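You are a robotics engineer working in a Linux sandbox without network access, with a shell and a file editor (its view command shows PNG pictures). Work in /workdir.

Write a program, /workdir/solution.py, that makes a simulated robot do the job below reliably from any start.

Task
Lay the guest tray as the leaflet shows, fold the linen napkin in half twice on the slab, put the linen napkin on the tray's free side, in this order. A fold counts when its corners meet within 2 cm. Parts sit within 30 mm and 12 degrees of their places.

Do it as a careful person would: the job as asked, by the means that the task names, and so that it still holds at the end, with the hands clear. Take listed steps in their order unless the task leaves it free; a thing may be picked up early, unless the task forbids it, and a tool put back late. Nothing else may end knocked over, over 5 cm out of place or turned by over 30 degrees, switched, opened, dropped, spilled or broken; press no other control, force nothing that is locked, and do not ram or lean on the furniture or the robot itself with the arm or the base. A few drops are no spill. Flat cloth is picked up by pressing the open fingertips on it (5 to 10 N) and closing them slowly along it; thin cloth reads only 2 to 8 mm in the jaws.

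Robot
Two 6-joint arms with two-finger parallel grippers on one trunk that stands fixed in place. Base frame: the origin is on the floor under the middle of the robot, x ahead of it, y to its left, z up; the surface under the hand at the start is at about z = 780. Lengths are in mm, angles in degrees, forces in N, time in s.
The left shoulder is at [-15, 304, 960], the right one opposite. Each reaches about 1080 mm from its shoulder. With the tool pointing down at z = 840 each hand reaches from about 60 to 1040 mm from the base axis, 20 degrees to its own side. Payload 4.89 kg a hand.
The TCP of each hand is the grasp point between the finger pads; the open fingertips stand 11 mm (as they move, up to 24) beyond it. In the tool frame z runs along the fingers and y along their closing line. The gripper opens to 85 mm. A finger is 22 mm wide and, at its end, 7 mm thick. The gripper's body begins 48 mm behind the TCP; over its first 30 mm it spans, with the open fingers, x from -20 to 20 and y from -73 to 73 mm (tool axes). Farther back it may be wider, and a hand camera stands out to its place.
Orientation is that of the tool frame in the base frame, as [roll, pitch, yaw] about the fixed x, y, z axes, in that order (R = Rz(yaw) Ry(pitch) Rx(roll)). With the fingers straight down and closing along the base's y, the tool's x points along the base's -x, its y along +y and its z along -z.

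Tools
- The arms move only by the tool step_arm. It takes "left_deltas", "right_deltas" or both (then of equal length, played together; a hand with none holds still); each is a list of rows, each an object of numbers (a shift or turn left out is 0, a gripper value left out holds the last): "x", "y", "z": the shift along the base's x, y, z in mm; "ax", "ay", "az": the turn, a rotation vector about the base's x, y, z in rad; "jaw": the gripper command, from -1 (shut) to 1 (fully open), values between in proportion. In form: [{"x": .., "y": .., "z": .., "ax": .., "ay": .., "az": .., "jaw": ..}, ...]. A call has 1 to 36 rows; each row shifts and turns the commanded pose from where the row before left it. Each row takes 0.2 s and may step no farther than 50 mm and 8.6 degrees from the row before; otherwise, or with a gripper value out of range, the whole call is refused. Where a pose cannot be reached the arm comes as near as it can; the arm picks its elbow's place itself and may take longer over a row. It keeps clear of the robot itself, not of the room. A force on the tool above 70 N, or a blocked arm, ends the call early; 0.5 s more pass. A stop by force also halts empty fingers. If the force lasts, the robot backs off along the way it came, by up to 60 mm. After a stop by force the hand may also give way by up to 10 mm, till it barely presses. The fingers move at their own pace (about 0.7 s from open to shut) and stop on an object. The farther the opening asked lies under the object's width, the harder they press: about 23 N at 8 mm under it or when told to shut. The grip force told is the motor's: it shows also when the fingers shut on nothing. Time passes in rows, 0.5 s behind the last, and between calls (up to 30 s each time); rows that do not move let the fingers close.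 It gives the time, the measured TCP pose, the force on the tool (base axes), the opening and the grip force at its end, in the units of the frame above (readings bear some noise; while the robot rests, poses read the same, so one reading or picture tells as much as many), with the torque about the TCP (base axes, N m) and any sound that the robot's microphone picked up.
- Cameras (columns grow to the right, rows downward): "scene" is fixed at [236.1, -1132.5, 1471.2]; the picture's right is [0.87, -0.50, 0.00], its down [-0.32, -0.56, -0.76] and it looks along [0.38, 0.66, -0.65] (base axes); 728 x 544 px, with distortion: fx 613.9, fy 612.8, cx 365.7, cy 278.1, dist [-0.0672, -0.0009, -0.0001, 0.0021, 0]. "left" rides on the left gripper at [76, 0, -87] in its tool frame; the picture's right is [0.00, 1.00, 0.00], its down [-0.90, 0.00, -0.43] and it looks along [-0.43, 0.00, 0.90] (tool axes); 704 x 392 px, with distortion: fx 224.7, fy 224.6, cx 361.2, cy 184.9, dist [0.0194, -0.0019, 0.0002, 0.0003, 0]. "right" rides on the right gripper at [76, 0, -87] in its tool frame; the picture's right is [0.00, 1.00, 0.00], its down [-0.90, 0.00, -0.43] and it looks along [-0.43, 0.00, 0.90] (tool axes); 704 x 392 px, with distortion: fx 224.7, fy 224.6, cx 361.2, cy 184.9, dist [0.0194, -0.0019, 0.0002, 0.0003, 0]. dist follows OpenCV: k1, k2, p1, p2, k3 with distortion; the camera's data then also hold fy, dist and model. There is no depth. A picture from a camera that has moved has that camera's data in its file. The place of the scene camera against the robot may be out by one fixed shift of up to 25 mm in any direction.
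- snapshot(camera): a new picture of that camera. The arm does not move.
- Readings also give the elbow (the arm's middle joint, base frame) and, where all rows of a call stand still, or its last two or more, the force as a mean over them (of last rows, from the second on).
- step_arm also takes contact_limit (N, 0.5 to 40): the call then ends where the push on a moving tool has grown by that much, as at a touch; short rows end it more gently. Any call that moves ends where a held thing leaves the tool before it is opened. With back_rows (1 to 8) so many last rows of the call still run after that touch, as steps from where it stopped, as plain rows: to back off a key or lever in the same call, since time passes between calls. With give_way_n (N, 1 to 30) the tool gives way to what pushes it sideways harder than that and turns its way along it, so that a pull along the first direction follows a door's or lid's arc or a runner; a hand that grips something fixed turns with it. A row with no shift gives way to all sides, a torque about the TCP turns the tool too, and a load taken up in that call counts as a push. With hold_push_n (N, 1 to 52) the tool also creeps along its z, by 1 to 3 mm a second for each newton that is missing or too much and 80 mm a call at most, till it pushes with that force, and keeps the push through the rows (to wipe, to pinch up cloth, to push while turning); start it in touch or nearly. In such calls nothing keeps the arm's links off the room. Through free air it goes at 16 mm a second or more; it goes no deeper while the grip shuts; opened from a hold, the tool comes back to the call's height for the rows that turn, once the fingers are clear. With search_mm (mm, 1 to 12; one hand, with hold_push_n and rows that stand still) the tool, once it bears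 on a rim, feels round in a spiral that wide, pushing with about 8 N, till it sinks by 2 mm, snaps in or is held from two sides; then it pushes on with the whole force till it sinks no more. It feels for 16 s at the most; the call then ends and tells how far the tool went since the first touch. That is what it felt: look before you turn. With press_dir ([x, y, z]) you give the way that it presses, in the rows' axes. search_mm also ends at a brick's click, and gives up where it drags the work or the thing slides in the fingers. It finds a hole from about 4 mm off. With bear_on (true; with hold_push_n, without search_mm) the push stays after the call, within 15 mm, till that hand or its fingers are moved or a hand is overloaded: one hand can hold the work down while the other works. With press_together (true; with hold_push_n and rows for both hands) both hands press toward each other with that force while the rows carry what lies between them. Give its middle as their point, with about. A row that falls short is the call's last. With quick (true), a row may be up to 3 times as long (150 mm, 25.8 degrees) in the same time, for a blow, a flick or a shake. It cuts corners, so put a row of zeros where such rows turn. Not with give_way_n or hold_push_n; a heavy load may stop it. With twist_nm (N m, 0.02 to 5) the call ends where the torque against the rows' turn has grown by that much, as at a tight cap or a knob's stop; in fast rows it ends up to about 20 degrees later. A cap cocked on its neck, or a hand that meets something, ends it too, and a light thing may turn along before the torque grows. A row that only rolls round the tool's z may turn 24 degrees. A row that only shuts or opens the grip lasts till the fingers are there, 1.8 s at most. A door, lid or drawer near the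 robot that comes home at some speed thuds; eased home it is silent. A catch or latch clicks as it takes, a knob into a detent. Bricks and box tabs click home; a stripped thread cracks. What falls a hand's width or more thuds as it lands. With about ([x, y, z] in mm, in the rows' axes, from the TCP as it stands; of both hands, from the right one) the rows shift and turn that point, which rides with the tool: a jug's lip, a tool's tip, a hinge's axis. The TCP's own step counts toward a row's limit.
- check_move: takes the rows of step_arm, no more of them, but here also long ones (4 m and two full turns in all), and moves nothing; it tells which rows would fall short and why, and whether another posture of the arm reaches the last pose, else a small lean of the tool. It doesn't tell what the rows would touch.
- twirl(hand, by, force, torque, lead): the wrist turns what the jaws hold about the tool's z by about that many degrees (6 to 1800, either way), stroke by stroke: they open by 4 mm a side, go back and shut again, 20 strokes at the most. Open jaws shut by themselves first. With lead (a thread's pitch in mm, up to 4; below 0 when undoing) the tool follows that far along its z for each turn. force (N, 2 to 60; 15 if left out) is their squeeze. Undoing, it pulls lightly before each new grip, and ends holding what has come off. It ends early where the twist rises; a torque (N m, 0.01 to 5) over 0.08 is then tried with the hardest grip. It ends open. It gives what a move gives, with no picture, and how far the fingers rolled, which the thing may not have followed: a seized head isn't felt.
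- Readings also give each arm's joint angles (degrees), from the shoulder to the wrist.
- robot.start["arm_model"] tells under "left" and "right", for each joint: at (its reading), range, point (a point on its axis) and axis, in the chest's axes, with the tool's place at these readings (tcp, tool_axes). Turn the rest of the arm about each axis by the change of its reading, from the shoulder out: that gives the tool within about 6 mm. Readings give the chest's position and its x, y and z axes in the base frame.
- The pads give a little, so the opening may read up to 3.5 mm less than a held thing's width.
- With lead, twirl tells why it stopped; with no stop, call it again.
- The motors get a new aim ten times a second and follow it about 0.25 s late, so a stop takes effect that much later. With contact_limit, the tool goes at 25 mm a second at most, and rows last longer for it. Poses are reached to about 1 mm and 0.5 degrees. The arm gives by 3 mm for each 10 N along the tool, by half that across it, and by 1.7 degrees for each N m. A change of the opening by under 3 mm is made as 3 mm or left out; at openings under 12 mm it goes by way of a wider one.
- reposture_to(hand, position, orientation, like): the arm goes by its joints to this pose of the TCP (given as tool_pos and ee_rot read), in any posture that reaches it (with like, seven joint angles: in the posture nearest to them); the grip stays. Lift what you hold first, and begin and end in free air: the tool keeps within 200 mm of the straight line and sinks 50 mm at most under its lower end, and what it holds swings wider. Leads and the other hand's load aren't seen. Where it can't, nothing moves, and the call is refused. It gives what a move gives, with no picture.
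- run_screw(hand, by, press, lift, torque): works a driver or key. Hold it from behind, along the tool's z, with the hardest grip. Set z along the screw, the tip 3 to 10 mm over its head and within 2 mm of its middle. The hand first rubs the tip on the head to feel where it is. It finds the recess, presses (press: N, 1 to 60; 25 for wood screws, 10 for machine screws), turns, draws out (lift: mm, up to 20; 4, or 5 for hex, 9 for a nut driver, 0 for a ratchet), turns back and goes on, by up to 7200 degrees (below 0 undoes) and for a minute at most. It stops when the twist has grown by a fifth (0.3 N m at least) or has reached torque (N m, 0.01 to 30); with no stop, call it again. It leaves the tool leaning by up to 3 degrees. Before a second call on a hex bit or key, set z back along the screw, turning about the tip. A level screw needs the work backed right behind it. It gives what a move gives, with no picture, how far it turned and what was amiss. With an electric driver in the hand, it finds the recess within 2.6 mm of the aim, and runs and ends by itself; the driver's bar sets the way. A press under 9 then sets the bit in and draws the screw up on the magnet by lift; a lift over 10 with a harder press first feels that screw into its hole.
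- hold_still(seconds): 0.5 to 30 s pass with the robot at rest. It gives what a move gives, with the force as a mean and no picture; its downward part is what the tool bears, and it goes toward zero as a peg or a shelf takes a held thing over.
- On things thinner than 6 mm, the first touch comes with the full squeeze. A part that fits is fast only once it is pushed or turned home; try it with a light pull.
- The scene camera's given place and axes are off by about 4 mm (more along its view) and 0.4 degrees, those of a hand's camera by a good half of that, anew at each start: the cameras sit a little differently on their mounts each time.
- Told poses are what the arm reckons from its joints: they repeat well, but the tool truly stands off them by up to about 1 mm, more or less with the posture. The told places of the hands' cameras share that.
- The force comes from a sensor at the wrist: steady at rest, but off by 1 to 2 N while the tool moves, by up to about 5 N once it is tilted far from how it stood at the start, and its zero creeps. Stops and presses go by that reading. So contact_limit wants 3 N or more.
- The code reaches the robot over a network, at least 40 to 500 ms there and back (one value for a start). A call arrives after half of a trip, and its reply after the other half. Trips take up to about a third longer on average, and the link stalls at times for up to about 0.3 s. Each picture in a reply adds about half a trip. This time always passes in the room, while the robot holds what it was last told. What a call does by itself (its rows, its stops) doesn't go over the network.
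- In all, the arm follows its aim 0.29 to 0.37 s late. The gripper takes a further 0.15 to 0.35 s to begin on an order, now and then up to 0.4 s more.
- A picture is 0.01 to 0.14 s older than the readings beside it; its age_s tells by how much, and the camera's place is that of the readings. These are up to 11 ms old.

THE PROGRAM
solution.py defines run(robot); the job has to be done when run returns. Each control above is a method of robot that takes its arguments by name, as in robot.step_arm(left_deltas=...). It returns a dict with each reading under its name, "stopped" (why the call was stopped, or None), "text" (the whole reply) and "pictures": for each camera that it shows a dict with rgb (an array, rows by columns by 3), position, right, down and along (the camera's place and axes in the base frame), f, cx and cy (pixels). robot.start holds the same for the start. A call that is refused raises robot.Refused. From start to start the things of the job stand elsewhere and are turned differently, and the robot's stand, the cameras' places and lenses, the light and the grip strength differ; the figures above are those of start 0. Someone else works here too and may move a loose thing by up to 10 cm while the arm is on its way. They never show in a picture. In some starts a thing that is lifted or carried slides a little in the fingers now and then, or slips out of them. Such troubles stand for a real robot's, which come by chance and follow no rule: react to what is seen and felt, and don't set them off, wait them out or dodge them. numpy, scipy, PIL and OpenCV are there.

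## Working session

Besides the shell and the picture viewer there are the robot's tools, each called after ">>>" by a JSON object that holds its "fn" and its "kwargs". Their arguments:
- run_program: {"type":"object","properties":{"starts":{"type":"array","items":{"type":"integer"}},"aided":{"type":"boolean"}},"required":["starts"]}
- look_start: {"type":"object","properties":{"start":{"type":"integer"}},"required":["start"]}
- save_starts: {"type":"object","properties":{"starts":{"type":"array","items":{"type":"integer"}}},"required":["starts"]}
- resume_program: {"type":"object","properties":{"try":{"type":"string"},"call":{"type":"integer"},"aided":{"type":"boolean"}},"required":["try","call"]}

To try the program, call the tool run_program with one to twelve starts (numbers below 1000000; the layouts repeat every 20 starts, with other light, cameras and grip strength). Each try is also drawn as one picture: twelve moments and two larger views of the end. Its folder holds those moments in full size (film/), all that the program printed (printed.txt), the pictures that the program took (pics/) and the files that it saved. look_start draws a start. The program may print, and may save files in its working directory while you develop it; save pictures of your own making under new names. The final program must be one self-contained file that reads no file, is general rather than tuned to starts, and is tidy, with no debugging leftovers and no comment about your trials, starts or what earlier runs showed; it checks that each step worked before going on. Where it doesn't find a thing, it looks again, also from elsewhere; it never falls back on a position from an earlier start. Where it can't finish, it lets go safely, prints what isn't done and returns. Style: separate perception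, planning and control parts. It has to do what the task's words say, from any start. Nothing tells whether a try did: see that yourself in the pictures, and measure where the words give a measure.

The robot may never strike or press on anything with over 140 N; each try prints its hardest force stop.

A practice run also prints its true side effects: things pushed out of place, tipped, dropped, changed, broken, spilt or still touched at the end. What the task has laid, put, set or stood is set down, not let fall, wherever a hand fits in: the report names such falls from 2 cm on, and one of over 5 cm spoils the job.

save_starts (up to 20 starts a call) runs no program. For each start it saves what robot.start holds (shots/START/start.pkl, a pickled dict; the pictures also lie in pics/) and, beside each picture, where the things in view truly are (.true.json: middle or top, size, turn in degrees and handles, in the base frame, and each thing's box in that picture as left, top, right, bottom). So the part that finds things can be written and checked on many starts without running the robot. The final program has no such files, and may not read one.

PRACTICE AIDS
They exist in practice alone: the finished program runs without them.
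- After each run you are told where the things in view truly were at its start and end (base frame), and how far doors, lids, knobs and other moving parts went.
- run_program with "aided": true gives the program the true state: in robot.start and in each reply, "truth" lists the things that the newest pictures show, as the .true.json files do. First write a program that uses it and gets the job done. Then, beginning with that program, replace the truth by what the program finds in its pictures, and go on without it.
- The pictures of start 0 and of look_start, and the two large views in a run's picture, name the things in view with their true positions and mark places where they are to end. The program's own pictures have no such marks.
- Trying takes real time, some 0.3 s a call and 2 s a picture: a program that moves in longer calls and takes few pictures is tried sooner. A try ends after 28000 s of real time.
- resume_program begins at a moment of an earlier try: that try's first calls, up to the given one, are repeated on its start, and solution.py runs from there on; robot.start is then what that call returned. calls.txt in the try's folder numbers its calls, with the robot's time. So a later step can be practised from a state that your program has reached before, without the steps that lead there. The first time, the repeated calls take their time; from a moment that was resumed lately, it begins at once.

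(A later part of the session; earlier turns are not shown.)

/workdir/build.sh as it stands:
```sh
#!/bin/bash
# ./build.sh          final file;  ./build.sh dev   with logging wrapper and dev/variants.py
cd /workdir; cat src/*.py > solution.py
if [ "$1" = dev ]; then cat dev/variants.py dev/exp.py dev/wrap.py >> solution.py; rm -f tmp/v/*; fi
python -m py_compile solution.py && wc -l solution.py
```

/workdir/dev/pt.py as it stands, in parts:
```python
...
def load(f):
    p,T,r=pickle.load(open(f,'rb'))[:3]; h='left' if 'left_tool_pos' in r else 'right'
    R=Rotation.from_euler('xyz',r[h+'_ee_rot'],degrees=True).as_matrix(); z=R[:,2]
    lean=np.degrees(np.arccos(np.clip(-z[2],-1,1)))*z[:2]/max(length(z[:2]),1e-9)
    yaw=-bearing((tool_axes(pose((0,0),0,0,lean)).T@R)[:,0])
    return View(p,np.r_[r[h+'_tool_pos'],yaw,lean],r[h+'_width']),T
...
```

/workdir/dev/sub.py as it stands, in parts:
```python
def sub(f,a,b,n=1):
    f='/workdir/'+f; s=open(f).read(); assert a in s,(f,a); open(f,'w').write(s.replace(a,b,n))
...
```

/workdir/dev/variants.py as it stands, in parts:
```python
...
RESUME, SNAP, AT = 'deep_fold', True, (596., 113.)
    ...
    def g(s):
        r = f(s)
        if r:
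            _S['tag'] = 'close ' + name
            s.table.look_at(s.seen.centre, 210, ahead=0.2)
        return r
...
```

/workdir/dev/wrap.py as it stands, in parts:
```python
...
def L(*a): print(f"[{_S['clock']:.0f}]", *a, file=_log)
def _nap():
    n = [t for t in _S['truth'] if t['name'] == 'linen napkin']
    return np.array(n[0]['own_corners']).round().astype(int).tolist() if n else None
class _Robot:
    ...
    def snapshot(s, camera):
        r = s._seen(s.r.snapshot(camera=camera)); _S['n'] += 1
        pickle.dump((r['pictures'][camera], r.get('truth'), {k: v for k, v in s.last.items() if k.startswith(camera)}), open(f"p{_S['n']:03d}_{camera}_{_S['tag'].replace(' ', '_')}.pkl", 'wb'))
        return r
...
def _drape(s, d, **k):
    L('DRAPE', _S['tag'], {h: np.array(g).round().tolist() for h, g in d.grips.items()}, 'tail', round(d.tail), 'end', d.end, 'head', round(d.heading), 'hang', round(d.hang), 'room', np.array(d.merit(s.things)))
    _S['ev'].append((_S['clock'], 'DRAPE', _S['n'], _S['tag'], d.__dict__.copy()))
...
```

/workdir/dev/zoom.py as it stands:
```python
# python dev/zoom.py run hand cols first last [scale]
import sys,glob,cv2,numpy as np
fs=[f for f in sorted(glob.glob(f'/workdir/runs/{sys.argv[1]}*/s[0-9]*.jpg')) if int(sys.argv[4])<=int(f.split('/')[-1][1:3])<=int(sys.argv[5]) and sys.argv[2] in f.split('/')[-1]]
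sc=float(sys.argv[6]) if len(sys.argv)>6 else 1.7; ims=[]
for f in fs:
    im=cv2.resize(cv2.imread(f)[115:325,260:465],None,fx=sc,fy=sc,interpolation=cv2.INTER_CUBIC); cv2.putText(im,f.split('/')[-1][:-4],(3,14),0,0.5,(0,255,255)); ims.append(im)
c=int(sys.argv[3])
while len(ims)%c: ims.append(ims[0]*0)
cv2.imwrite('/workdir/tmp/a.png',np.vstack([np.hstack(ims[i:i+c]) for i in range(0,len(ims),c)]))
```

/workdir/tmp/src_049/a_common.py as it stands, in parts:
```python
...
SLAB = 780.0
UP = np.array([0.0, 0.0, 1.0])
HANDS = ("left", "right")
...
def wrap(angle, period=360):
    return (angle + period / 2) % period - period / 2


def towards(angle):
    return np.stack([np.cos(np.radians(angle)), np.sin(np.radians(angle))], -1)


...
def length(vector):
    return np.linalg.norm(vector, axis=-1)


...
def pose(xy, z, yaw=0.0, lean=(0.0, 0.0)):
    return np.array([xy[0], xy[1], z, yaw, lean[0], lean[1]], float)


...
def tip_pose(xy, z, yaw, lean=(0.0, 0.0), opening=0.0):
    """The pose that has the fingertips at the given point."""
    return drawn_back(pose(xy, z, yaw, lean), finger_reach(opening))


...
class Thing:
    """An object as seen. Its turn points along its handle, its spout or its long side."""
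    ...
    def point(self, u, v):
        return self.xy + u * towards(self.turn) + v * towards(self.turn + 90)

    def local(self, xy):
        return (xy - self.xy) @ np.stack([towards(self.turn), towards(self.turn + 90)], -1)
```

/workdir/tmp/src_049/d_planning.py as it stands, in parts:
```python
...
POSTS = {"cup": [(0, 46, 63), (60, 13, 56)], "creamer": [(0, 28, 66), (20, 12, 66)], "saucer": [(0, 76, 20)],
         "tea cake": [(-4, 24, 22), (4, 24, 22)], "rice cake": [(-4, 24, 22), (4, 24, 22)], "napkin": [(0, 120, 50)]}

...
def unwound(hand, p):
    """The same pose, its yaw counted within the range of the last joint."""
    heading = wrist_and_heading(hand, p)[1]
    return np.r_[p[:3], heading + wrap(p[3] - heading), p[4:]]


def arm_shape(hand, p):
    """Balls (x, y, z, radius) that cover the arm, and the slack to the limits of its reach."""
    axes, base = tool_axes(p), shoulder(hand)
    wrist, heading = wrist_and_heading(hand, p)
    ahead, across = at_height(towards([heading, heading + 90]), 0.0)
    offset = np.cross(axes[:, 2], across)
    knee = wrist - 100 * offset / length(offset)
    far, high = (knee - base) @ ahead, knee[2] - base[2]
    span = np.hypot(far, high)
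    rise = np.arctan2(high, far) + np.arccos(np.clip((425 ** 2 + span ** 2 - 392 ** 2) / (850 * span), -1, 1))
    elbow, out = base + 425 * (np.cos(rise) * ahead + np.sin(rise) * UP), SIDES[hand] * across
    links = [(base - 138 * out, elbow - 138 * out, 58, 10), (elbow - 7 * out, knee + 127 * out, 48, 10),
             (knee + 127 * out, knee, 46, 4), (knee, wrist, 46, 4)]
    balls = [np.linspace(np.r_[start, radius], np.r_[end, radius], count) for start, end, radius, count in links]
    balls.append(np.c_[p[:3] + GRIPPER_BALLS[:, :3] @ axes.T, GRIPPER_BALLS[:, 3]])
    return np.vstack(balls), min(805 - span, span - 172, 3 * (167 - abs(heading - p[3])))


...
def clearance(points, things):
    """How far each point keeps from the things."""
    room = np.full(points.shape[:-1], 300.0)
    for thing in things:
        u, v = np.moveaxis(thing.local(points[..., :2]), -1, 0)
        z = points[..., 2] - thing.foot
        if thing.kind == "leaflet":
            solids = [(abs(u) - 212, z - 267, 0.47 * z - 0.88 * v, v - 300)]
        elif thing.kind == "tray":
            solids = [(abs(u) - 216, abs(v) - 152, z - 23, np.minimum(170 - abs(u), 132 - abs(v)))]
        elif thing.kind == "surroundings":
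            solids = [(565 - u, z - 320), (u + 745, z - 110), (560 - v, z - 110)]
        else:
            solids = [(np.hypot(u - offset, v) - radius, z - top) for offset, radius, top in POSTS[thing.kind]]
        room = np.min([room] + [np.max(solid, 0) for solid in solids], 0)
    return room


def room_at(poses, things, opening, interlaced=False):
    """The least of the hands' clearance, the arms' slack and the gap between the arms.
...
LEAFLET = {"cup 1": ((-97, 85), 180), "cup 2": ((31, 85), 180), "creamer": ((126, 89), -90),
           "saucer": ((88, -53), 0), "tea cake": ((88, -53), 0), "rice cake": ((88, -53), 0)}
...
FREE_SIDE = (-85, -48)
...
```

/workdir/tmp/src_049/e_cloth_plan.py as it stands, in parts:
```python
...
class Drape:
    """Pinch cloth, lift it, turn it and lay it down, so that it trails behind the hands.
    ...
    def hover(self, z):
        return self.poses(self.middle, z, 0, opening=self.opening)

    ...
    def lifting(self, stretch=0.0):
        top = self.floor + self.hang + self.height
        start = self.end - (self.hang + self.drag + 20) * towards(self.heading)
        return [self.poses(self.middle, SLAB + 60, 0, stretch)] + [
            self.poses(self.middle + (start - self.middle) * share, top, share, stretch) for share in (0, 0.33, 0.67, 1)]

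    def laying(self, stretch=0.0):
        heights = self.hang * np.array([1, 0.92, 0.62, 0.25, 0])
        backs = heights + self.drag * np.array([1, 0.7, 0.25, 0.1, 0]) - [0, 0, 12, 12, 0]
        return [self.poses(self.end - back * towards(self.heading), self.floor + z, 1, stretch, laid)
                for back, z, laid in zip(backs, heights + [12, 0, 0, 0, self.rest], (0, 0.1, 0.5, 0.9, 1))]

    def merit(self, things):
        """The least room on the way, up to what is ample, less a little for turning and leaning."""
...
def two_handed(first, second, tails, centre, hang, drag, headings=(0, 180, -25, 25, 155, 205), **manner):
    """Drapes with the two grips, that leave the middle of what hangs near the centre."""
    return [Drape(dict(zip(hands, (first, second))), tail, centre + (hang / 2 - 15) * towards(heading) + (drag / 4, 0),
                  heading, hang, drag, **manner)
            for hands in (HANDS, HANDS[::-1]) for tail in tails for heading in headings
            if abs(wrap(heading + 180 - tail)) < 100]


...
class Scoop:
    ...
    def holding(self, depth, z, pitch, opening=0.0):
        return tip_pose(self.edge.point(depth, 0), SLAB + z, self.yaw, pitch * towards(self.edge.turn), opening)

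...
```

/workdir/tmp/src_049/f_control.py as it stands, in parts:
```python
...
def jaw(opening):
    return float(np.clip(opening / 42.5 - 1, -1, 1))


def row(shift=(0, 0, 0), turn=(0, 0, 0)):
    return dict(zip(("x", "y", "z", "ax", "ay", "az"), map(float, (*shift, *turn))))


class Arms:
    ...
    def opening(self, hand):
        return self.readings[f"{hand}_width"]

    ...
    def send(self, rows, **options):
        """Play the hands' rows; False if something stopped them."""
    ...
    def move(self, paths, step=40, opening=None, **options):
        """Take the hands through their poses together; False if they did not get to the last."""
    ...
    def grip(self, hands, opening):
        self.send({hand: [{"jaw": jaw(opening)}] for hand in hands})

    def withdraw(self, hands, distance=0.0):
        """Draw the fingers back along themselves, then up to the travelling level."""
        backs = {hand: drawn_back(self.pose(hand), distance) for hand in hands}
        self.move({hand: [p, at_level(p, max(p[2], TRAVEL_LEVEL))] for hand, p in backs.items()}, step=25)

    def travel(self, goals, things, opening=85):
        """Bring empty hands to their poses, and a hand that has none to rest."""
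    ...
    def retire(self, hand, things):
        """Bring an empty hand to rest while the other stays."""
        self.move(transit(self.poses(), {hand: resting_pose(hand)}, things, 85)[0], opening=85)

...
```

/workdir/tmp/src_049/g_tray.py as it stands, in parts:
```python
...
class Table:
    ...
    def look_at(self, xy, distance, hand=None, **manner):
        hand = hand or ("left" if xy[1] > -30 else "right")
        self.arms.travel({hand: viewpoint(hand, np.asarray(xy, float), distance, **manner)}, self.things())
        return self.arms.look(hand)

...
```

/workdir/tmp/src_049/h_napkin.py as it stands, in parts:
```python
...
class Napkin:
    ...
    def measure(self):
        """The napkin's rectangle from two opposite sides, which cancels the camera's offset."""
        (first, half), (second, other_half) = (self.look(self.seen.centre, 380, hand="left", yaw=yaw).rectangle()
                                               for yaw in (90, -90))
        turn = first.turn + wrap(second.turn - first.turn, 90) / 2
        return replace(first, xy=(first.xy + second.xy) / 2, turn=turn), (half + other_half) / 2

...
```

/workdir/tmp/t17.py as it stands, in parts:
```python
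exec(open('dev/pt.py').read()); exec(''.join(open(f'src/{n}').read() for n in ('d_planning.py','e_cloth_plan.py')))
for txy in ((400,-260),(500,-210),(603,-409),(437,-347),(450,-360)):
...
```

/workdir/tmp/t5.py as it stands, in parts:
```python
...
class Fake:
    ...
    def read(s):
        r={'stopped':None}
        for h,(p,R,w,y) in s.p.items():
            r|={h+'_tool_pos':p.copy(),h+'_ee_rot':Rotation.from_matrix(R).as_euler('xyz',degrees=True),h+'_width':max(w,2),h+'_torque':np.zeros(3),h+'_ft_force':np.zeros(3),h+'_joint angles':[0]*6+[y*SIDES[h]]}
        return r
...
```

```bash
cd /workdir && cat > tmp/t18.py <<'E'
exec(open('dev/pt.py').read()); exec(''.join(open(f'src/{n}').read() for n in ('d_planning.py','e_cloth_plan.py')))
for txy in ((400,-260),(500,-210),(603,-409),(437,-347),(450,-360)):
    tray=Thing('tray',np.array(txy,float),-90); things=[tray,replace(tray,kind='surroundings'),Thing('leaflet',tray.point(-100,278),-90)]+[Thing(n.rstrip(' 12'),tray.point(*uv),-90+t,783+{'tea cake':6,'rice cake':28}.get(n,0)) for n,(uv,t) in LEAFLET.items()]
    r=[]
    for u in (-400,):
      for (pa,sa,pb,sb,off) in ((30,15,30,15,6),(30,18,30,18,6),(30,15,30,25,6),(30,20,30,20,6),(20,15,35,20,6),(15,15,40,15,6),(30,15,30,30,0),(30,22,30,22,0)):
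        A=unwound('left',tip_pose(tray.point(u,-48+49.5),SLAB+12,180,(-sa,pa))); B=unwound('right',tip_pose(tray.point(u,-48-off),SLAB+16,0,(sb,pb),22))
        r.append(round(room_at({'left':A,'right':B},things,22)))
    print(txy,r,[[round(room_at({'right':unwound('right',tip_pose(tray.point(u,-54),SLAB+z,0,(sb,p)))},things,24)) for u,z,p in ((-300,16,30),(-200,38,30),(-110,38,30),(-58,17,30))] for sb in (0,15,25)])
E
python tmp/t18.py
```

```text
(400, -260) [-4, 9, 17, 17, 15, 21, 22, 20] [[27, 6, 35, 12], [26, 3, -35, -66], [24, 1, -74, -118]]
(500, -210) [-4, 9, 17, 17, 15, 13, 22, 20] [[27, 6, 44, 14], [26, 3, 43, 12], [24, 1, 42, 12]]
(603, -409) [-4, 9, 12, 12, 12, 12, 12, 12] [[27, 6, 44, 14], [26, 3, 43, 12], [24, 1, 42, 12]]
(437, -347) [-4, 9, 17, 17, 15, 21, 22, 20] [[27, 6, 44, 14], [26, 1, -27, -36], [24, -37, -82, -92]]
(450, -360) [-4, 9, 17, 17, 15, 21, 17, 20] [[27, 6, 44, 14], [26, 3, -16, -22], [24, -33, -70, -77]]
```

```bash
cd /workdir && cat > dev/exp.py <<'E'


def snap(arms, name, hands=HANDS):
    L('   ', name, [arms.opening(h) for h in HANDS], _nap())
    _S['k'] = _S.get('k', 0) + 1
    for h in hands if SNAP else ():
        cv2.imwrite(f"s{_S['k']:02d}_{h}_{name}.jpg", arms.robot.r.snapshot(camera=h)['pictures'][h]['rgb'][:, :, ::-1])


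def close_on(arms, hands, first, last, force=8, step=4.5):
    o = dict(hold_push_n=force, press_dir=[0, 0, -1])
    arms.send({h: [row()] * 5 for h in hands}, **o)
    arms.send({h: [{'jaw': jaw(w)} for w in np.linspace(first, last, 1 + int(round((first - last) / step)))[1:]] + [row()] * 2 for h in hands}, **o)


def deep_fold(s):
    arms = s.arms
    box, half = s.measure()
    drapes = []
    for tail, u in product((box.turn, box.turn + 180), (-400,)):
        grips = [(*(box.xy + end * (half[1] - EDGE2) * towards(tail + 90)), tail + 90) for end in (1, -1)]
        drapes += two_handed(*grips, [tail], s.table.tray.point(u + 60 - (137 - FIN) / 2, -48) - (22, 0), 137 - FIN, 90, headings=(-90,), opening=42, splay=15, pitch=PITCH2, rest=16)
    drapes = [d for d in drapes if d.grips['right'][0] < d.grips['left'][0]]
    drapes = [replace(d, grips={h: (*g[:2], unwound(h, pose(g[:2], SLAB, (0 if h == 'right' else 180) + wrap(g[2], 180)))[3]) for h, g in d.grips.items()}) for d in drapes]
    d = max(drapes, key=lambda d: d.merit(s.things)[1])
    _S['tag'] = 'fold_again'; _drape(s, d)
    follow = lambda way, **k: arms.move({h: [p[h] for p in way] for h in HANDS}, **k)
    arms.travel(d.hover(SLAB + 70), s.things, BITES[0][0])
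    follow([d.hover(SLAB + 8)], step=20)
    for i, (w, to) in enumerate(BITES):
        if i: arms.grip(HANDS, w)
        close_on(arms, HANDS, w, to)
        if i == len(BITES) - 1: snap(arms, 'pressed'); arms.grip(HANDS, 0)
        arms.send({h: [row((5 if i < len(BITES) - 1 else LIFT) * UP), row(), row()] for h in HANDS}); snap(arms, f'bite{i}')
    follow(d.lifting()[:1], step=20); snap(arms, 'lifted')
    follow(d.lifting()[1:], step=30); snap(arms, 'hang')
    follow(d.laying(), step=22); snap(arms, 'laid'); worst()
    base = Thing('napkin', d.end, d.heading + 180)
    yaw = arms.pose('right')[3]
    arms.grip(['right'], 20); snap(arms, 'opened', ['right'])
    at = lambda v, splay: tip_pose(base.point(0, v), SLAB + 17, yaw, PITCH2 * towards(base.turn) - splay * towards(base.turn + 90), 20)
    arms.move({'right': [at(4, 24)]}, step=8); snap(arms, 'slid')
    arms.grip(['left'], 20); snap(arms, 'letgo'); worst()
    arms.withdraw(['left'], 50)
    arms.move({'right': [at(4, 0)]}, step=8); snap(arms, 'upright', ['right']); worst()
    arms.grip(['right'], 0); snap(arms, 'again', ['right'])
    arms.retire('left', s.things); worst()
    if arms.holding(['right']): tow(s, d, yaw)


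def worst():
    C = np.array(_nap(), float); L('WORST', length(C[:, None] - C).max().round())


def tow(s, d, yaw):
    arms, tray, hand = s.arms, s.table.tray, 'right'
    _S['tag'] = 'serve'
    yaw += wrap(tray.turn - d.heading)
    end = FREE_SIDE[0] + 68 - FIN
    at = lambda u, z, lean: tip_pose(tray.point(u, FREE_SIDE[1] - 4), SLAB + z, yaw, -lean * towards(tray.turn))
    u0 = tray.local(d.end)[0]
    arms.move({hand: [at(u0 + 20, 20, 35), at(-250, Z3, 35), at(-200, Z3, 35)]}, step=16); snap(arms, 'rim', [hand])
    arms.move({hand: [at(-120, Z3, 35)]}, step=16); snap(arms, 'over', [hand])
    arms.move({hand: [at(end - 25, 24, 30), at(end, 17, 30)]}, step=12); snap(arms, 'down', [hand])
    arms.grip([hand], 20); snap(arms, 'released', [hand])
    arms.withdraw([hand], 50)
    s.table.look_at(tray.point(*FREE_SIDE), 230, ahead=0.2); snap(arms, 'end', [hand]); worst()
E
python - <<'E'
s=open('/workdir/dev/variants.py').read().split('\n')
s[0]="VARIANTS = [dict(BITES=((40, 12), (42, 12), (42, 12)), FIN=41, LIFT=4, EDGE2=18, PITCH2=30, Z3=38)]"
open('/workdir/dev/variants.py','w').write('\n'.join(s))
E
./build.sh dev
```

```text
1614 solution.py
```

>>> {"fn": "resume_program", "kwargs": {"try": "047_start62", "call": 83, "aided": true}}

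```text
start 62: the program ran to its end; ended at 307 s after 63 calls; force stops 0; side effects: none; picture: runs/057_start62/film.png
truly, at the start (base frame, mm): guest tray middle [437.0, -347.0, 792.0], turned -90.0 degrees; teacup middle [696.0, -632.0, 811.0], turned -34.0 degrees; teacup middle [569.0, -28.0, 811.0], turned -29.0 degrees; creamer middle [690.0, -482.0, 813.0], turned -109.0 degrees; tea saucer middle [395.0, 29.0, 791.0], turned -94.0 degrees; wrapped tea cake middle [663.0, -391.0, 791.0], turned -94.0 degrees; wrapped rice cake middle [654.0, -300.0, 791.0], turned -98.0 degrees; linen napkin middle [330.0, -763.0, 796.0], its own corners [[367.0, -757.0, 781.0], [330.0, -845.0, 781.0], [382.0, -753.0, 801.0], [352.0, -623.0, 781.0]], 27% lying open; slab top [770.0, -250.0, 780.0], turned -90.0 degrees; tray's free side top [390.0, -262.0, 782.0], turned -90.0 degrees; tower post middle [530.0, -990.0, 894.0], turned -90.0 degrees
truly, at the end (base frame, mm): guest tray middle [471.0, -399.0, 792.0], turned -85.0 degrees; teacup middle [696.0, -632.0, 811.0], turned -34.0 degrees; teacup middle [541.0, -284.0, 814.0], turned 97.0 degrees; creamer middle [690.0, -482.0, 813.0], turned -109.0 degrees; tea saucer middle [421.0, -488.0, 794.0], turned -88.0 degrees; wrapped tea cake middle [663.0, -391.0, 791.0], turned -94.0 degrees; wrapped rice cake middle [654.0, -300.0, 791.0], turned -98.0 degrees; linen napkin middle [403.0, -217.0, 798.0], its own corners [[397.0, -158.0, 781.0], [398.0, -178.0, 792.0], [495.0, -148.0, 781.0], [468.0, -168.0, 782.0]], 31% lying open; slab top [770.0, -250.0, 780.0], turned -90.0 degrees; tray's free side top [416.0, -319.0, 782.0], turned -85.0 degrees; large cup middle [589.0, 458.0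, 814.0], turned 58.0 degrees
```

```bash
cd /workdir && cat runs/057_start62/log.txt | cut -c1-220; python dev/zoom.py 057 right 6 1 18 1.2
```

```text
[0] variant 0 {'BITES': '40_12)_(42_12)_(42_12', 'FIN': '41', 'LIFT': '4', 'EDGE2': '18', 'PITCH2': '30', 'Z3': '38'} 057_start62
[221]   seen 1 area 0.48 True rect [596.4 113.4] 90.1 [272.2 134.8] gaps [-0.3  0.   1.8  4.4] [[663, -24, 781], [664, -22, 783], [664, 248, 782], [663, 252, 781]]
[224]   seen 2 area 0.49 True rect [597.1 114.1] 90.2 [272.  135.1] gaps [-0.4  0.1  2.1  4.1] [[663, -24, 781], [664, -22, 783], [664, 248, 782], [663, 252, 781]]
[230]   seen 3 area 0.49 True rect [596.4 114. ] 90.2 [272. 135.] gaps [-1.  -0.2  3.   2.6] [[663, -24, 781], [664, -22, 783], [664, 248, 782], [663, 252, 781]]
[230] DRAPE fold_again {'right': [547.0, 114.0, 0.0], 'left': [646.0, 114.0, -180.0]} tail 90 end [389.5   8. ] head -90 hang 96 room [-55.8 -82. ]
[230]   transit room -56 {'right': array([541.4, 113.8, 871.6,   0.2,  15. ,   0.1]), 'left': array([ 641.1,  114.2,  871.8, -179.8,   13.3,    0. ])}
[235] TEXT right hand out of reach, approached as far as the arm can: row 17 (row 17: the arm would meet the other arm; short by 16.0 mm and 0.0 degrees)
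[235]     off 68.7 False {'right': [-10.6, -50.6, 45.2, 0.3, -1.2, -0.1], 'left': [-2.5, -1.4, 37.9, 4.8, -0.6, 0.1]}
[236] TEXT right hand out of reach, approached as far as the arm can: row 1 (row 1: the arm would meet the other arm; short by 19.0 mm and 0.0 degrees)
[236]     off 117.8 False {'left': [-1.9, -0.9, 84.9, 4.4, -0.6, -0.0], 'right': [-9.8, -50.1, 106.2, 0.3, -1.2, 0.1]}
[238]       push 5 [(40.3, 0.4), (40.3, 0.4)]
[240]       push 8 [(12.4, 0.0), (11.5, -0.2)]
[242]     bite0 [12.4, 11.5] [[663, -24, 781], [664, -22, 783], [664, 248, 782], [663, 252, 781]]
[246]       push 5 [(42.4, 0.3), (42.4, 0.5)]
[249]       push 9 [(11.5, 5.7), (11.5, 0.1)]
[250]     bite1 [11.5, 11.5] [[663, -24, 781], [664, -22, 783], [664, 248, 782], [663, 252, 781]]
[254]       push 5 [(42.8, 7.8), (42.4, -0.1)]
[259]       push 9 [(12.0, 9.0), (12.0, 6.1)]
[259]     pressed [12.0, 12.0] [[667, -10, 781], [667, -6, 783], [669, 232, 782], [669, 236, 781]]
[267]     bite2 [4.0, 2.7] [[665, -11, 781], [664, -8, 782], [670, 228, 782], [670, 232, 781]]
[268] TEXT right hand out of reach, approached as far as the arm can: row 1 (row 1: the arm would meet the other arm; short by 10.0 mm and 0.0 degrees)
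[268]     off 74.1 False {'left': [-16.3, 1.3, -44.5, 3.5, 35.2, -6.1], 'right': [-9.3, -49.0, -54.8, 0.3, -1.1, -0.1]}
[268]     lifted [4.0, 2.7] [[664, -10, 781], [663, -7, 782], [670, 229, 782], [670, 232, 781]]
[272]     hang [4.0, 2.7] [[409, 169, 805], [401, 165, 814], [435, 163, 814], [426, 161, 808]]
[276]     laid [4.0, 2.7] [[416, 103, 781], [396, 77, 780], [480, 99, 781], [451, 96, 780]]
[276] WORST 87.0
[278]     opened [4.0, 19.5] [[416, 103, 781], [396, 77, 780], [480, 99, 783], [451, 95, 781]]
[280]     slid [4.0, 19.5] [[416, 103, 781], [396, 77, 780], [481, 99, 782], [451, 94, 781]]
[282]     letgo [19.9, 19.5] [[416, 103, 781], [396, 77, 780], [481, 97, 783], [452, 94, 781]]
[282] WORST 87.0
[286]     upright [19.9, 19.5] [[416, 103, 781], [396, 77, 780], [482, 97, 783], [452, 94, 781]]
[286] WORST 88.0
[288]     again [19.9, 1.7] [[416, 103, 781], [396, 77, 780], [482, 97, 784], [452, 94, 781]]
[294] WORST 88.0
[297]     rim [85.3, 1.7] [[369, -17, 781], [366, -45, 781], [468, 13, 781], [437, -14, 781]]
[299]     over [85.3, 1.7] [[388, -90, 781], [394, -128, 781], [487, -77, 782], [452, -105, 781]]
[302]     down [85.3, 1.7] [[396, -158, 781], [398, -178, 793], [495, -148, 781], [468, -168, 782]]
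[303]     released [85.3, 19.5] [[397, -158, 781], [398, -178, 792], [495, -148, 781], [468, -168, 782]]
[307]     end [85.3, 85.3] [[397, -158, 781], [398, -178, 792], [495, -148, 781], [468, -168, 782]]
[307] WORST 102.0
[307] END cpu 2
```

View /workdir/tmp/a.png

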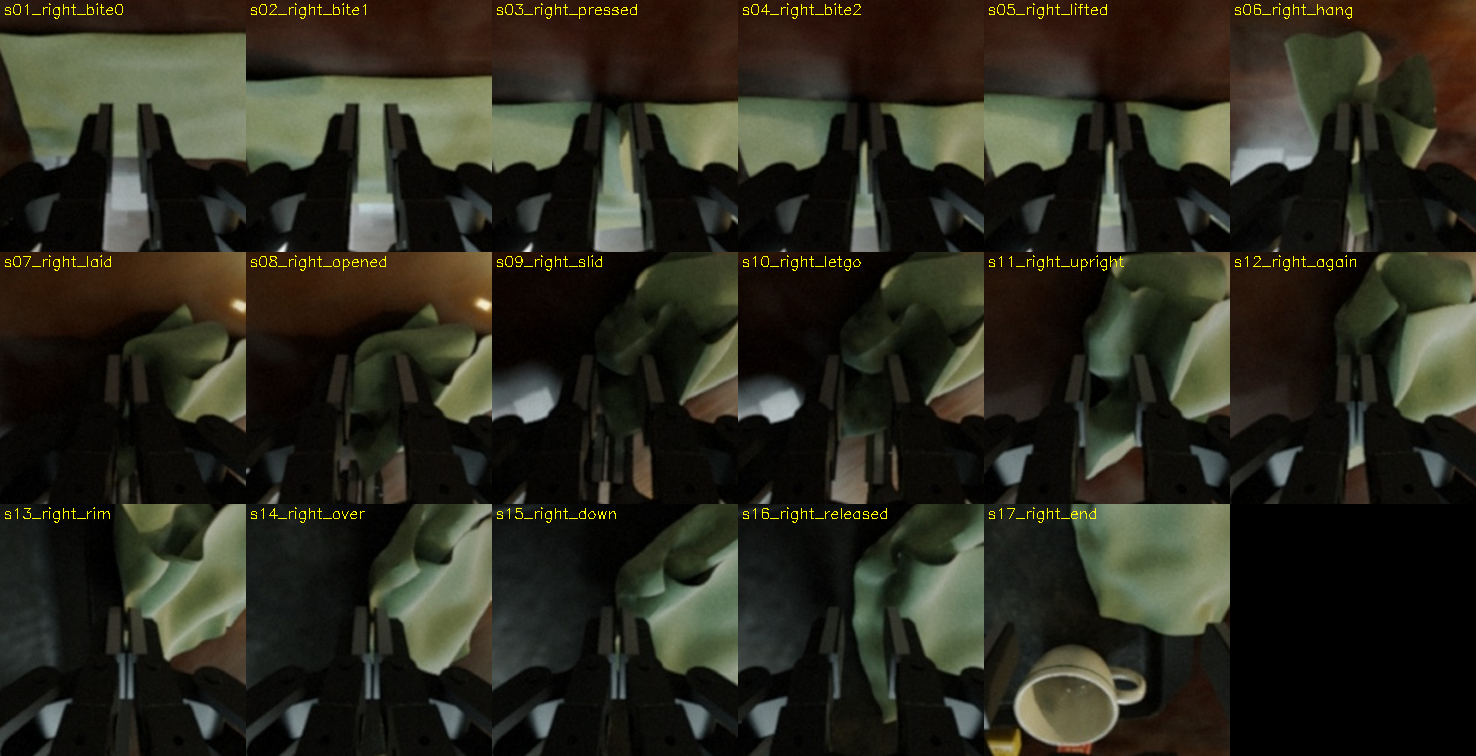

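View /workdir/runs/057_start62/film.png

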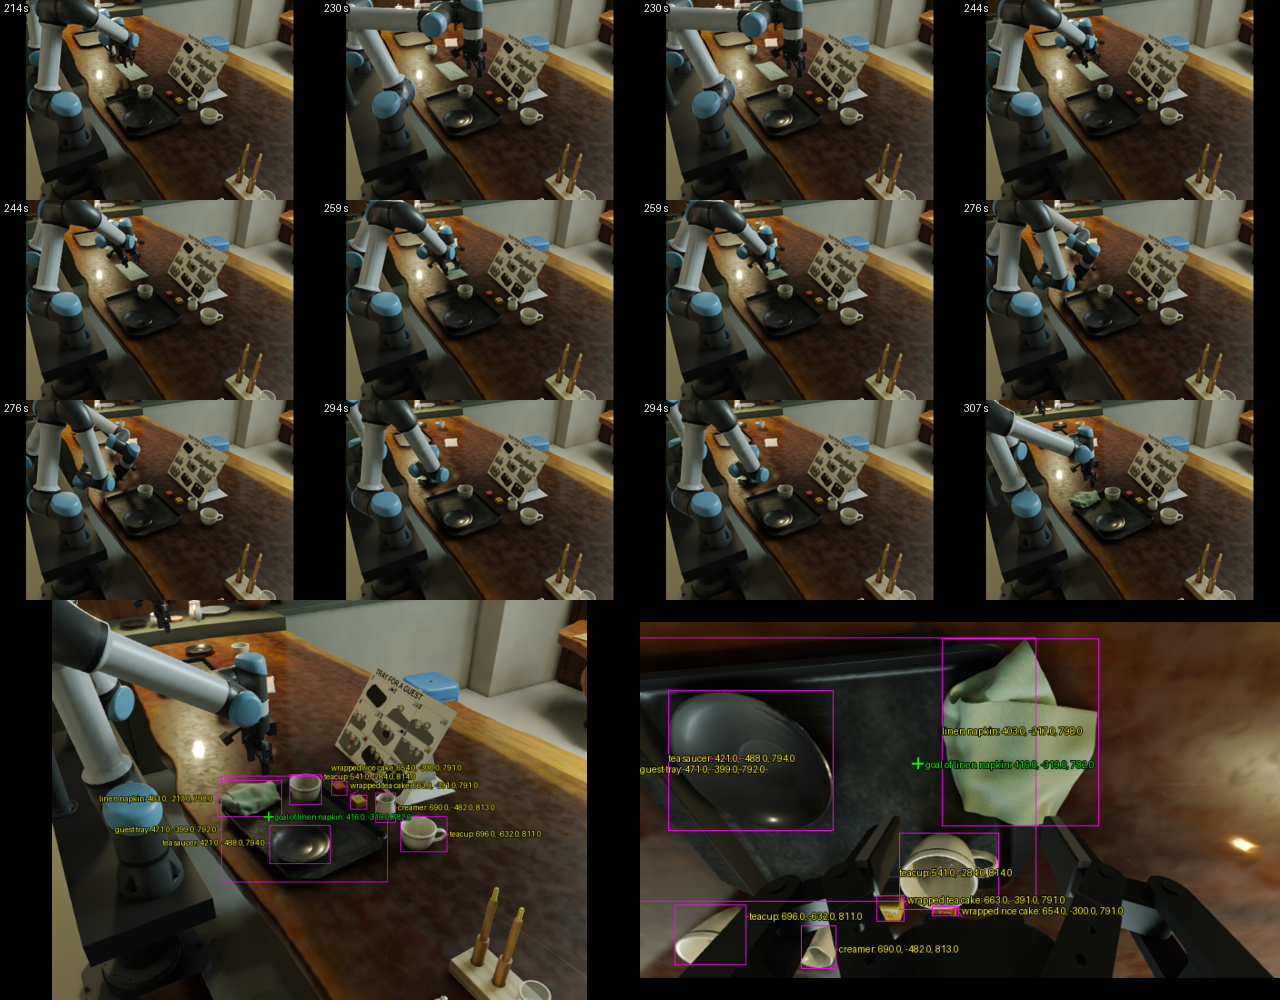

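```bash
cd /workdir && python - <<'E'
import pickle,glob
for r in ('057','056','055'):
  for f in sorted(glob.glob(f'runs/{r}_start62/p*.pkl')):
    p,t,_=pickle.load(open(f,'rb'))
    print(f[5:],[(x['centre'],x['yaw']) for x in t if x['name']=='guest tray'])
E
ls runs/057_start62 runs/057_start62/film; sed -n 80,150p runs/057_start62/calls.txt | cut -c1-150
```

```text
057_start62/p001_left_.pkl [([437.0, -347.0, 792.0], -90.0)]
057_start62/p002_left_.pkl [([437.0, -347.0, 792.0], -90.0)]
057_start62/p003_left_.pkl [([437.0, -347.0, 792.0], -90.0)]
057_start62/p004_right_serve.pkl [([471.0, -399.0, 792.0], -85.0)]
056_start62/p001_left_.pkl [([437.0, -347.0, 792.0], -90.0)]
056_start62/p002_left_.pkl [([437.0, -347.0, 792.0], -90.0)]
056_start62/p003_left_.pkl [([437.0, -347.0, 792.0], -90.0)]
056_start62/p004_right_serve.pkl [([437.0, -347.0, 792.0], -90.0)]
055_start62/p001_left_.pkl [([437.0, -347.0, 792.0], -90.0)]
055_start62/p002_left_.pkl [([437.0, -347.0, 792.0], -90.0)]
055_start62/p003_left_.pkl [([437.0, -347.0, 792.0], -90.0)]
055_start62/p004_left_fold_again.pkl [([437.0, -347.0, 792.0], -90.0)]
runs/057_start62:
calls.txt
events.pkl
film
film.png
log.txt
p001_left_.pkl
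p002_left_.pkl
p003_left_.pkl
p004_right_serve.pkl
pics
printed.txt
s01_left_bite0.jpg
s01_right_bite0.jpg
s02_left_bite1.jpg
s02_right_bite1.jpg
s03_left_pressed.jpg
s03_right_pressed.jpg
s04_left_bite2.jpg
s04_right_bite2.jpg
s05_left_lifted.jpg
s05_right_lifted.jpg
s06_left_hang.jpg
s06_right_hang.jpg
s07_left_laid.jpg
s07_right_laid.jpg
s08_right_opened.jpg
s09_left_slid.jpg
s09_right_slid.jpg
s10_left_letgo.jpg
s10_right_letgo.jpg
s11_right_upright.jpg
s12_right_again.jpg
s13_right_rim.jpg
s14_right_over.jpg
s15_right_down.jpg
s16_right_released.jpg
s17_right_end.jpg
solution.py

runs/057_start62/film:
00_214s.png
01_230s.png
02_230s.png
03_244s.png
04_244s.png
05_259s.png
06_259s.png
07_276s.png
08_276s.png
09_294s.png
10_294s.png
11_307s.png
80 210.7 s step_arm
81 212.2 s step_arm
82 214.0 s step_arm
83 219.4 s step_arm
84 220.7 s step_arm
85 220.9 s snapshot
86 224.4 s step_arm
87 224.6 s snapshot
88 230.5 s step_arm
89 230.6 s snapshot
90 235.0 s step_arm
91 236.0 s step_arm
92 237.7 s step_arm
93 240.5 s step_arm
94 241.8 s step_arm
95 242.0 s snapshot
96 242.2 s snapshot
97 243.9 s step_arm
98 245.6 s step_arm
99 248.6 s step_arm
100 249.9 s step_arm
101 250.1 s snapshot
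102 250.3 s snapshot
103 251.9 s step_arm
104 253.7 s step_arm
105 259.2 s step_arm
106 259.4 s snapshot
107 259.6 s snapshot
108 265.5 s step_arm
109 266.8 s step_arm
110 267.0 s snapshot
111 267.2 s snapshot
112 268.3 s step_arm
113 268.4 s snapshot
114 268.6 s snapshot
115 272.3 s step_arm
116 272.5 s snapshot
117 272.7 s snapshot
118 276.4 s step_arm
119 276.5 s snapshot
120 276.8 s snapshot
121 278.2 s step_arm
122 278.4 s snapshot
123 280.4 s step_arm
124 280.6 s snapshot
125 280.8 s snapshot
126 282.2 s step_arm
127 282.4 s snapshot
128 282.6 s snapshot
129 284.4 s step_arm
130 285.8 s step_arm
131 285.9 s snapshot
132 287.8 s step_arm
133 287.9 s snapshot
134 293.8 s step_arm
135 296.9 s step_arm
136 297.1 s snapshot
137 299.1 s step_arm
138 299.3 s snapshot
139 301.5 s step_arm
140 301.7 s snapshot
141 303.1 s step_arm
142 303.2 s snapshot
143 305.1 s step_arm
144 306.9 s step_arm
145 307.0 s snapshot
146 307.2 s snapshot
```

```bash
cd /workdir && python - <<'E'
import pickle,glob,numpy as np
for d in sorted(glob.glob('runs/04[3-7]_*')):
    fs=sorted(glob.glob(d+'/p*.pkl')); prev={}; out=[]
    for f in fs:
        try: p,t,_=pickle.load(open(f,'rb'))
        except Exception: continue
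        for x in t or []:
            if x['name'] in ('guest tray','leaflet','large cup'):
                c=np.r_[x['centre'][:2],x['yaw']]
                if x['name'] in prev and abs(c-prev[x['name']]).max()>3: out.append((f.split('/')[-1][:-4],x['name'],(c-prev[x['name']]).tolist()))
                prev[x['name']]=c
    if out: print(d,out)
E
python - <<'E'
import pickle
for e in pickle.load(open('/workdir/runs/057_start62/events.pkl','rb'))[-9:]: print(e[:3])
E
ls /workdir/runs/057_start62/pics | head -80 | tr '\n' ' '
```

```text
runs/043_start48 [('p022_right_cup_2', 'guest tray', [-2.0, 6.0, 0.0])]
(285.8, 'fold_again', {'right': ([385.6, -4.2, 818.5], [149.9, 0.0, 179.7], 19.5)})
(287.8, 'fold_again', {'right': ([385.5, -4.3, 818.3], [149.9, 0.1, 179.7], 1.7)})
(293.8, 'fold_again', {'left': ([421.1, 540.7, 1109.3], [-179.8, 0.3, 180.0], 85.3)})
(296.9, 'serve', {'right': ([384.7, -160.9, 837.6], [145.2, -0.1, -180.0], 1.7)})
(299.1, 'serve', {'right': ([386.0, -240.8, 837.6], [145.2, -0.1, -180.0], 1.7)})
(301.5, 'serve', {'right': ([384.3, -301.1, 817.9], [149.8, 0.2, 179.9], 1.7)})
(303.1, 'serve', {'right': ([384.3, -301.0, 818.0], [149.9, 0.2, 179.9], 19.5)})
(305.1, 'serve', {'right': ([384.6, -326.6, 900.5], [150.0, 0.2, 179.8], 19.5)})
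(306.9, 'serve', {'left': ([420.4, 540.1, 1109.3], [-179.8, 0.2, 180.0], 85.3), 'right': ([418.5, -261.6, 922.2], [179.8, -0.3, -179.9], 85.3)})
111_left.json 111_left.png 113_left.json 113_left.png 116_left.json 116_left.png 122_left.json 122_left.png 123_right.json 123_right.png 129_left.json 129_left.png 130_right.json 130_right.png 135_left.json 135_left.png 136_right.json 136_right.png 139_left.json 139_left.png 140_right.json 140_right.png 142_left.json 142_left.png 143_right.json 143_right.png 145_left.json 145_left.png 146_right.json 146_right.png 149_left.json 149_left.png 150_right.json 150_right.png 152_right.json 152_right.png 154_left.json 154_left.png 155_right.json 155_right.png 157_left.json 157_left.png 158_right.json 158_right.png 161_right.json 161_right.png 163_right.json 163_right.png 167_right.json 167_right.png 169_right.json 169_right.png 171_right.json 171_right.png 173_right.json 173_right.png 176_right.json 176_right.png 177_right.json 177_right.png 
```

```bash
cd /workdir && python - <<'E'
import cv2,numpy as np,glob
fs=['film/05_259s.png','film/07_276s.png','film/09_294s.png','film/11_307s.png']
a=[cv2.resize(cv2.imread('runs/057_start62/'+f)[120:420,100:500],None,fx=0.88,fy=0.88) for f in fs]
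b=[cv2.convertScaleAbs(cv2.imread(glob.glob(f'runs/057_start62/s{k}_right*')[0]),alpha=2.2) for k in (12,13,14,15)]
top=np.hstack(a); W=1408
top=cv2.resize(top,(W,top.shape[0]))
cv2.imwrite('tmp/a.png',np.vstack([top,np.hstack(b[:2]),np.hstack(b[2:])]))
E
```

```text
(no output)
```

View /workdir/tmp/a.png

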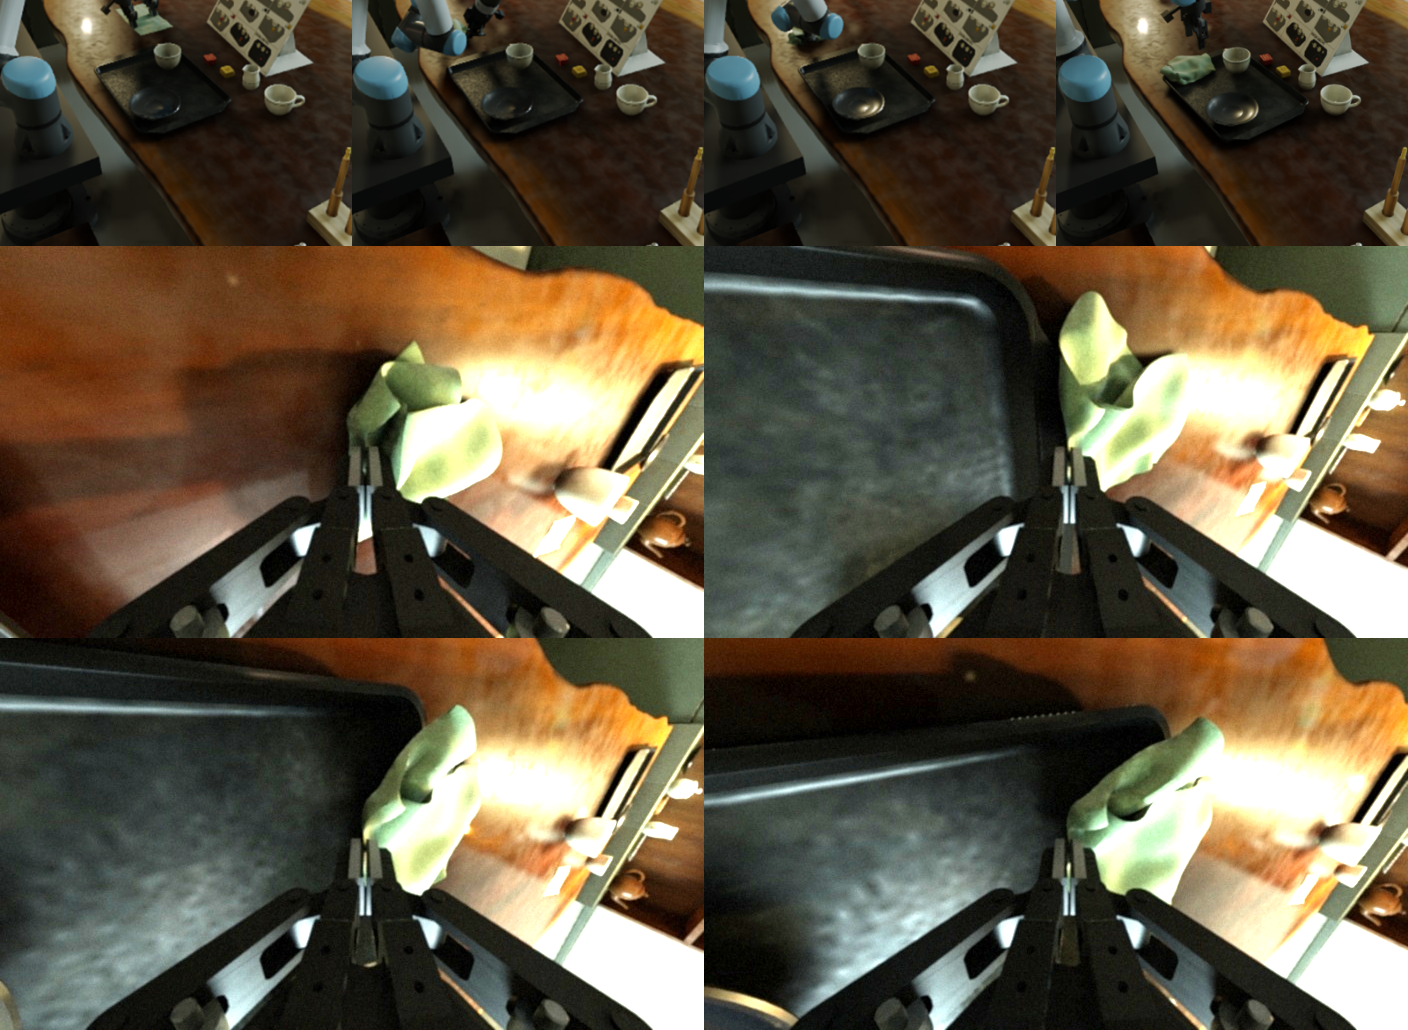

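```bash
cd /workdir; cat > tmp/t18.py <<'E'
exec(open('dev/pt.py').read()); exec(''.join(open(f'src/{n}').read() for n in ('d_planning.py','e_cloth_plan.py')))
import pickle
st=pickle.load(open('shots/0/start.pkl','rb')); print([j['range'] for j in st['arm_model']['left']['joints']] if 'joints' in st['arm_model']['left'] else st['arm_model']['left'])
for txy in ((400,-260),(500,-210),(603,-409),(437,-347),(450,-360)):
    tray=Thing('tray',np.array(txy,float),-90); things=[tray,replace(tray,kind='surroundings'),Thing('leaflet',tray.point(-100,278),-90)]+[Thing(n.rstrip(' 12'),tray.point(*uv),-90+t,783+{'tea cake':6,'rice cake':28}.get(n,0)) for n,(uv,t) in LEAFLET.items()]
    r=[]
    for u in (-350,-400):
      for (pa,sa,pb,sb,off) in ((30,15,30,24,6),(30,15,30,30,6),(20,15,40,24,6),(15,15,45,24,6),(15,15,45,15,6),(30,20,30,30,6),(20,20,40,30,6)):
        A=unwound('left',tip_pose(tray.point(u,-48+49.5),SLAB+12,0,(-sa,pa))); B=unwound('right',tip_pose(tray.point(u,-48-off),SLAB+16,0,(sb,pb),22))
        r.append(round(room_at({'left':A,'right':B},things,22)))
    print(txy,r)
E
python tmp/t18.py | cut -c1-900
```

```text
{'at': [33.11, 26.86, 0.0, 70.56, 97.43, 89.97, 33.11], 'range': [[-170.0, 170.0], [-95.0, 112.0], [0.0, 0.0], [2.0, 164.0], [-66.0, 273.0], [-170.0, 170.0], [-175.0, 175.0]], 'point': [[60.0, 420.0, 0.0], [-15.4, 304.4, 0.0], [-15.4, 304.4, 0.0], [217.0, 309.2, 379.1], [542.6, 96.9, 328.5], [473.3, -9.5, 328.5], [557.0, -64.1, 228.5]], 'axis': [[0.0, 0.0, -1.0], [0.5462, 0.8376, 0.0], [0.0, 0.0, 0.0], [0.5462, 0.8376, 0.0], [-0.5462, -0.8376, 0.0], [0.8376, -0.5462, 0.0002], [0.0001, 0.0005, 1.0]], 'slides': [False, False, False, False, False, False, False], 'tcp': [557.0, -64.2, 86.5], 'tool_axes': [[-1.0, -0.0001, 0.0001], [-0.0001, 1.0, -0.0005],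 [-0.0001, -0.0005, -1.0]]}
(400, -260) [-30, -17, -1, 11, -6, -5, 15, -30, -17, -1, 11, -6, -5, 15]
(500, -210) [-30, -17, -1, 11, -6, -5, 15, -30, -17, -1, 11, -6, -5, 15]
(603, -409) [-30, -17, -1, 11, -6, -5, 12, -30, -17, -1, 11, -6, -5, 12]
(437, -347) [-30, -17, -1, 11, -6, -5, 15, -30, -17, -1, 11, -6, -5, 15]
(450, -360) [-30, -17, -1, 11, -6, -5, 15, -30, -17, -1, 11, -6, -5, 15]
```

```bash
cd /workdir && python - <<'E'
exec(open('dev/sub.py').read())
sub(D,"3 * (167 - abs(heading - p[3]))","3 * (171 - abs(heading - p[3]))")
sub('dev/exp.py',"    _S['tag'] = 'fold_again'; _drape(s, d)\n","    _S['tag'] = 'fold_again'; _drape(s, d)\n    assert d.merit(s.things)[0] > 0\n")
E
cat > tmp/t19.py <<'E'
exec(open('dev/pt.py').read()); exec(''.join(open(f'src/{n}').read() for n in ('d_planning.py','e_cloth_plan.py')))
tray=Thing('tray',np.array((437,-347),float),-90); things=[tray,replace(tray,kind='surroundings'),Thing('leaflet',tray.point(-100,278),-90)]+[Thing(n.rstrip(' 12'),tray.point(*uv),-90+t,783+{'tea cake':6,'rice cake':28}.get(n,0)) for n,(uv,t) in LEAFLET.items()]
for sp in (13,15,17):
  d=Drape({'right':(547.,114.,0.),'left':(646.,114.,-180.)},90,np.array([389.5,8.]),-90,96,90,opening=42,splay=sp,pitch=30,rest=16)
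  print(d.merit(things),d.hover(SLAB+8),[round(room_at(p,things,0)) for p in d.lifting()+d.laying()])
print(d.laying()[-1])
E
python tmp/t19.py; ./build.sh dev
```

```text
(np.float64(8.02545957030867), np.float64(-16.97454042969133)) {'right': array([542. , 114. , 809.8,   0. ,  13. ,   0. ]), 'left': array([ 651. ,  114. ,  809.8, -180. ,  -13. ,   -0. ])} [17, 17, 13, 13, 8, 15, 24, 32, 29, 25]
(np.float64(7.443586987311647), np.float64(-19.556413012688353)) {'right': array([541.2, 114. , 809.6,   0. ,  15. ,   0. ]), 'left': array([ 651.8,  114. ,  809.6, -180. ,  -15. ,   -0. ])} [16, 16, 12, 12, 7, 14, 23, 40, 30, 26]
(np.float64(6.883532354295625), np.float64(-22.116467645704375)) {'right': array([540.5, 114. , 809.4,   0. ,  17. ,   0. ]), 'left': array([ 652.5,  114. ,  809.4, -180. ,  -17. ,   -0. ])} [16, 16, 14, 12, 7, 14, 22, 40, 30, 27]
{'right': array([333.2,  -3.9, 816. ,   0. ,  17. ,  30. ]), 'left': array([ 445.8,   -3.9,  816. , -180. ,  -17. ,   30. ])}
1615 solution.py
```

>>> {"fn": "resume_program", "kwargs": {"try": "047_start62", "call": 83, "aided": true}}

```text
start 62: the program ran to its end; ended at 306 s after 63 calls; force stops 0; side effects: none; picture: runs/058_start62/film.png
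truly, at the start (base frame, mm): guest tray middle [437.0, -347.0, 792.0], turned -90.0 degrees; teacup middle [696.0, -632.0, 811.0], turned -34.0 degrees; teacup middle [569.0, -28.0, 811.0], turned -29.0 degrees; creamer middle [690.0, -482.0, 813.0], turned -109.0 degrees; tea saucer middle [395.0, 29.0, 791.0], turned -94.0 degrees; wrapped tea cake middle [663.0, -391.0, 791.0], turned -94.0 degrees; wrapped rice cake middle [654.0, -300.0, 791.0], turned -98.0 degrees; linen napkin middle [330.0, -763.0, 796.0], its own corners [[367.0, -757.0, 781.0], [330.0, -845.0, 781.0], [382.0, -753.0, 801.0], [352.0, -623.0, 781.0]], 27% lying open; slab top [770.0, -250.0, 780.0], turned -90.0 degrees; tray's free side top [390.0, -262.0, 782.0], turned -90.0 degrees; tower post middle [530.0, -990.0, 894.0], turned -90.0 degrees
truly, at the end (base frame, mm): guest tray middle [437.0, -347.0, 792.0], turned -90.0 degrees; teacup middle [696.0, -632.0, 811.0], turned -34.0 degrees; teacup middle [519.0, -239.0, 814.0], turned 91.0 degrees; creamer middle [690.0, -482.0, 813.0], turned -109.0 degrees; tea saucer middle [381.0, -431.0, 794.0], turned -93.0 degrees; wrapped tea cake middle [663.0, -391.0, 791.0], turned -94.0 degrees; wrapped rice cake middle [654.0, -300.0, 791.0], turned -98.0 degrees; linen napkin middle [395.0, -254.0, 786.0], its own corners [[458.0, -187.0, 784.0], [460.0, -197.0, 784.0], [456.0, -184.0, 786.0], [458.0, -183.0, 785.0]], 26% lying open; slab top [770.0, -250.0, 780.0], turned -90.0 degrees; tray's free side top [390.0, -262.0, 782.0], turned -90.0 degrees; large cup middle [589.0, 458.0, 814.0], turned 58.0 degrees
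```

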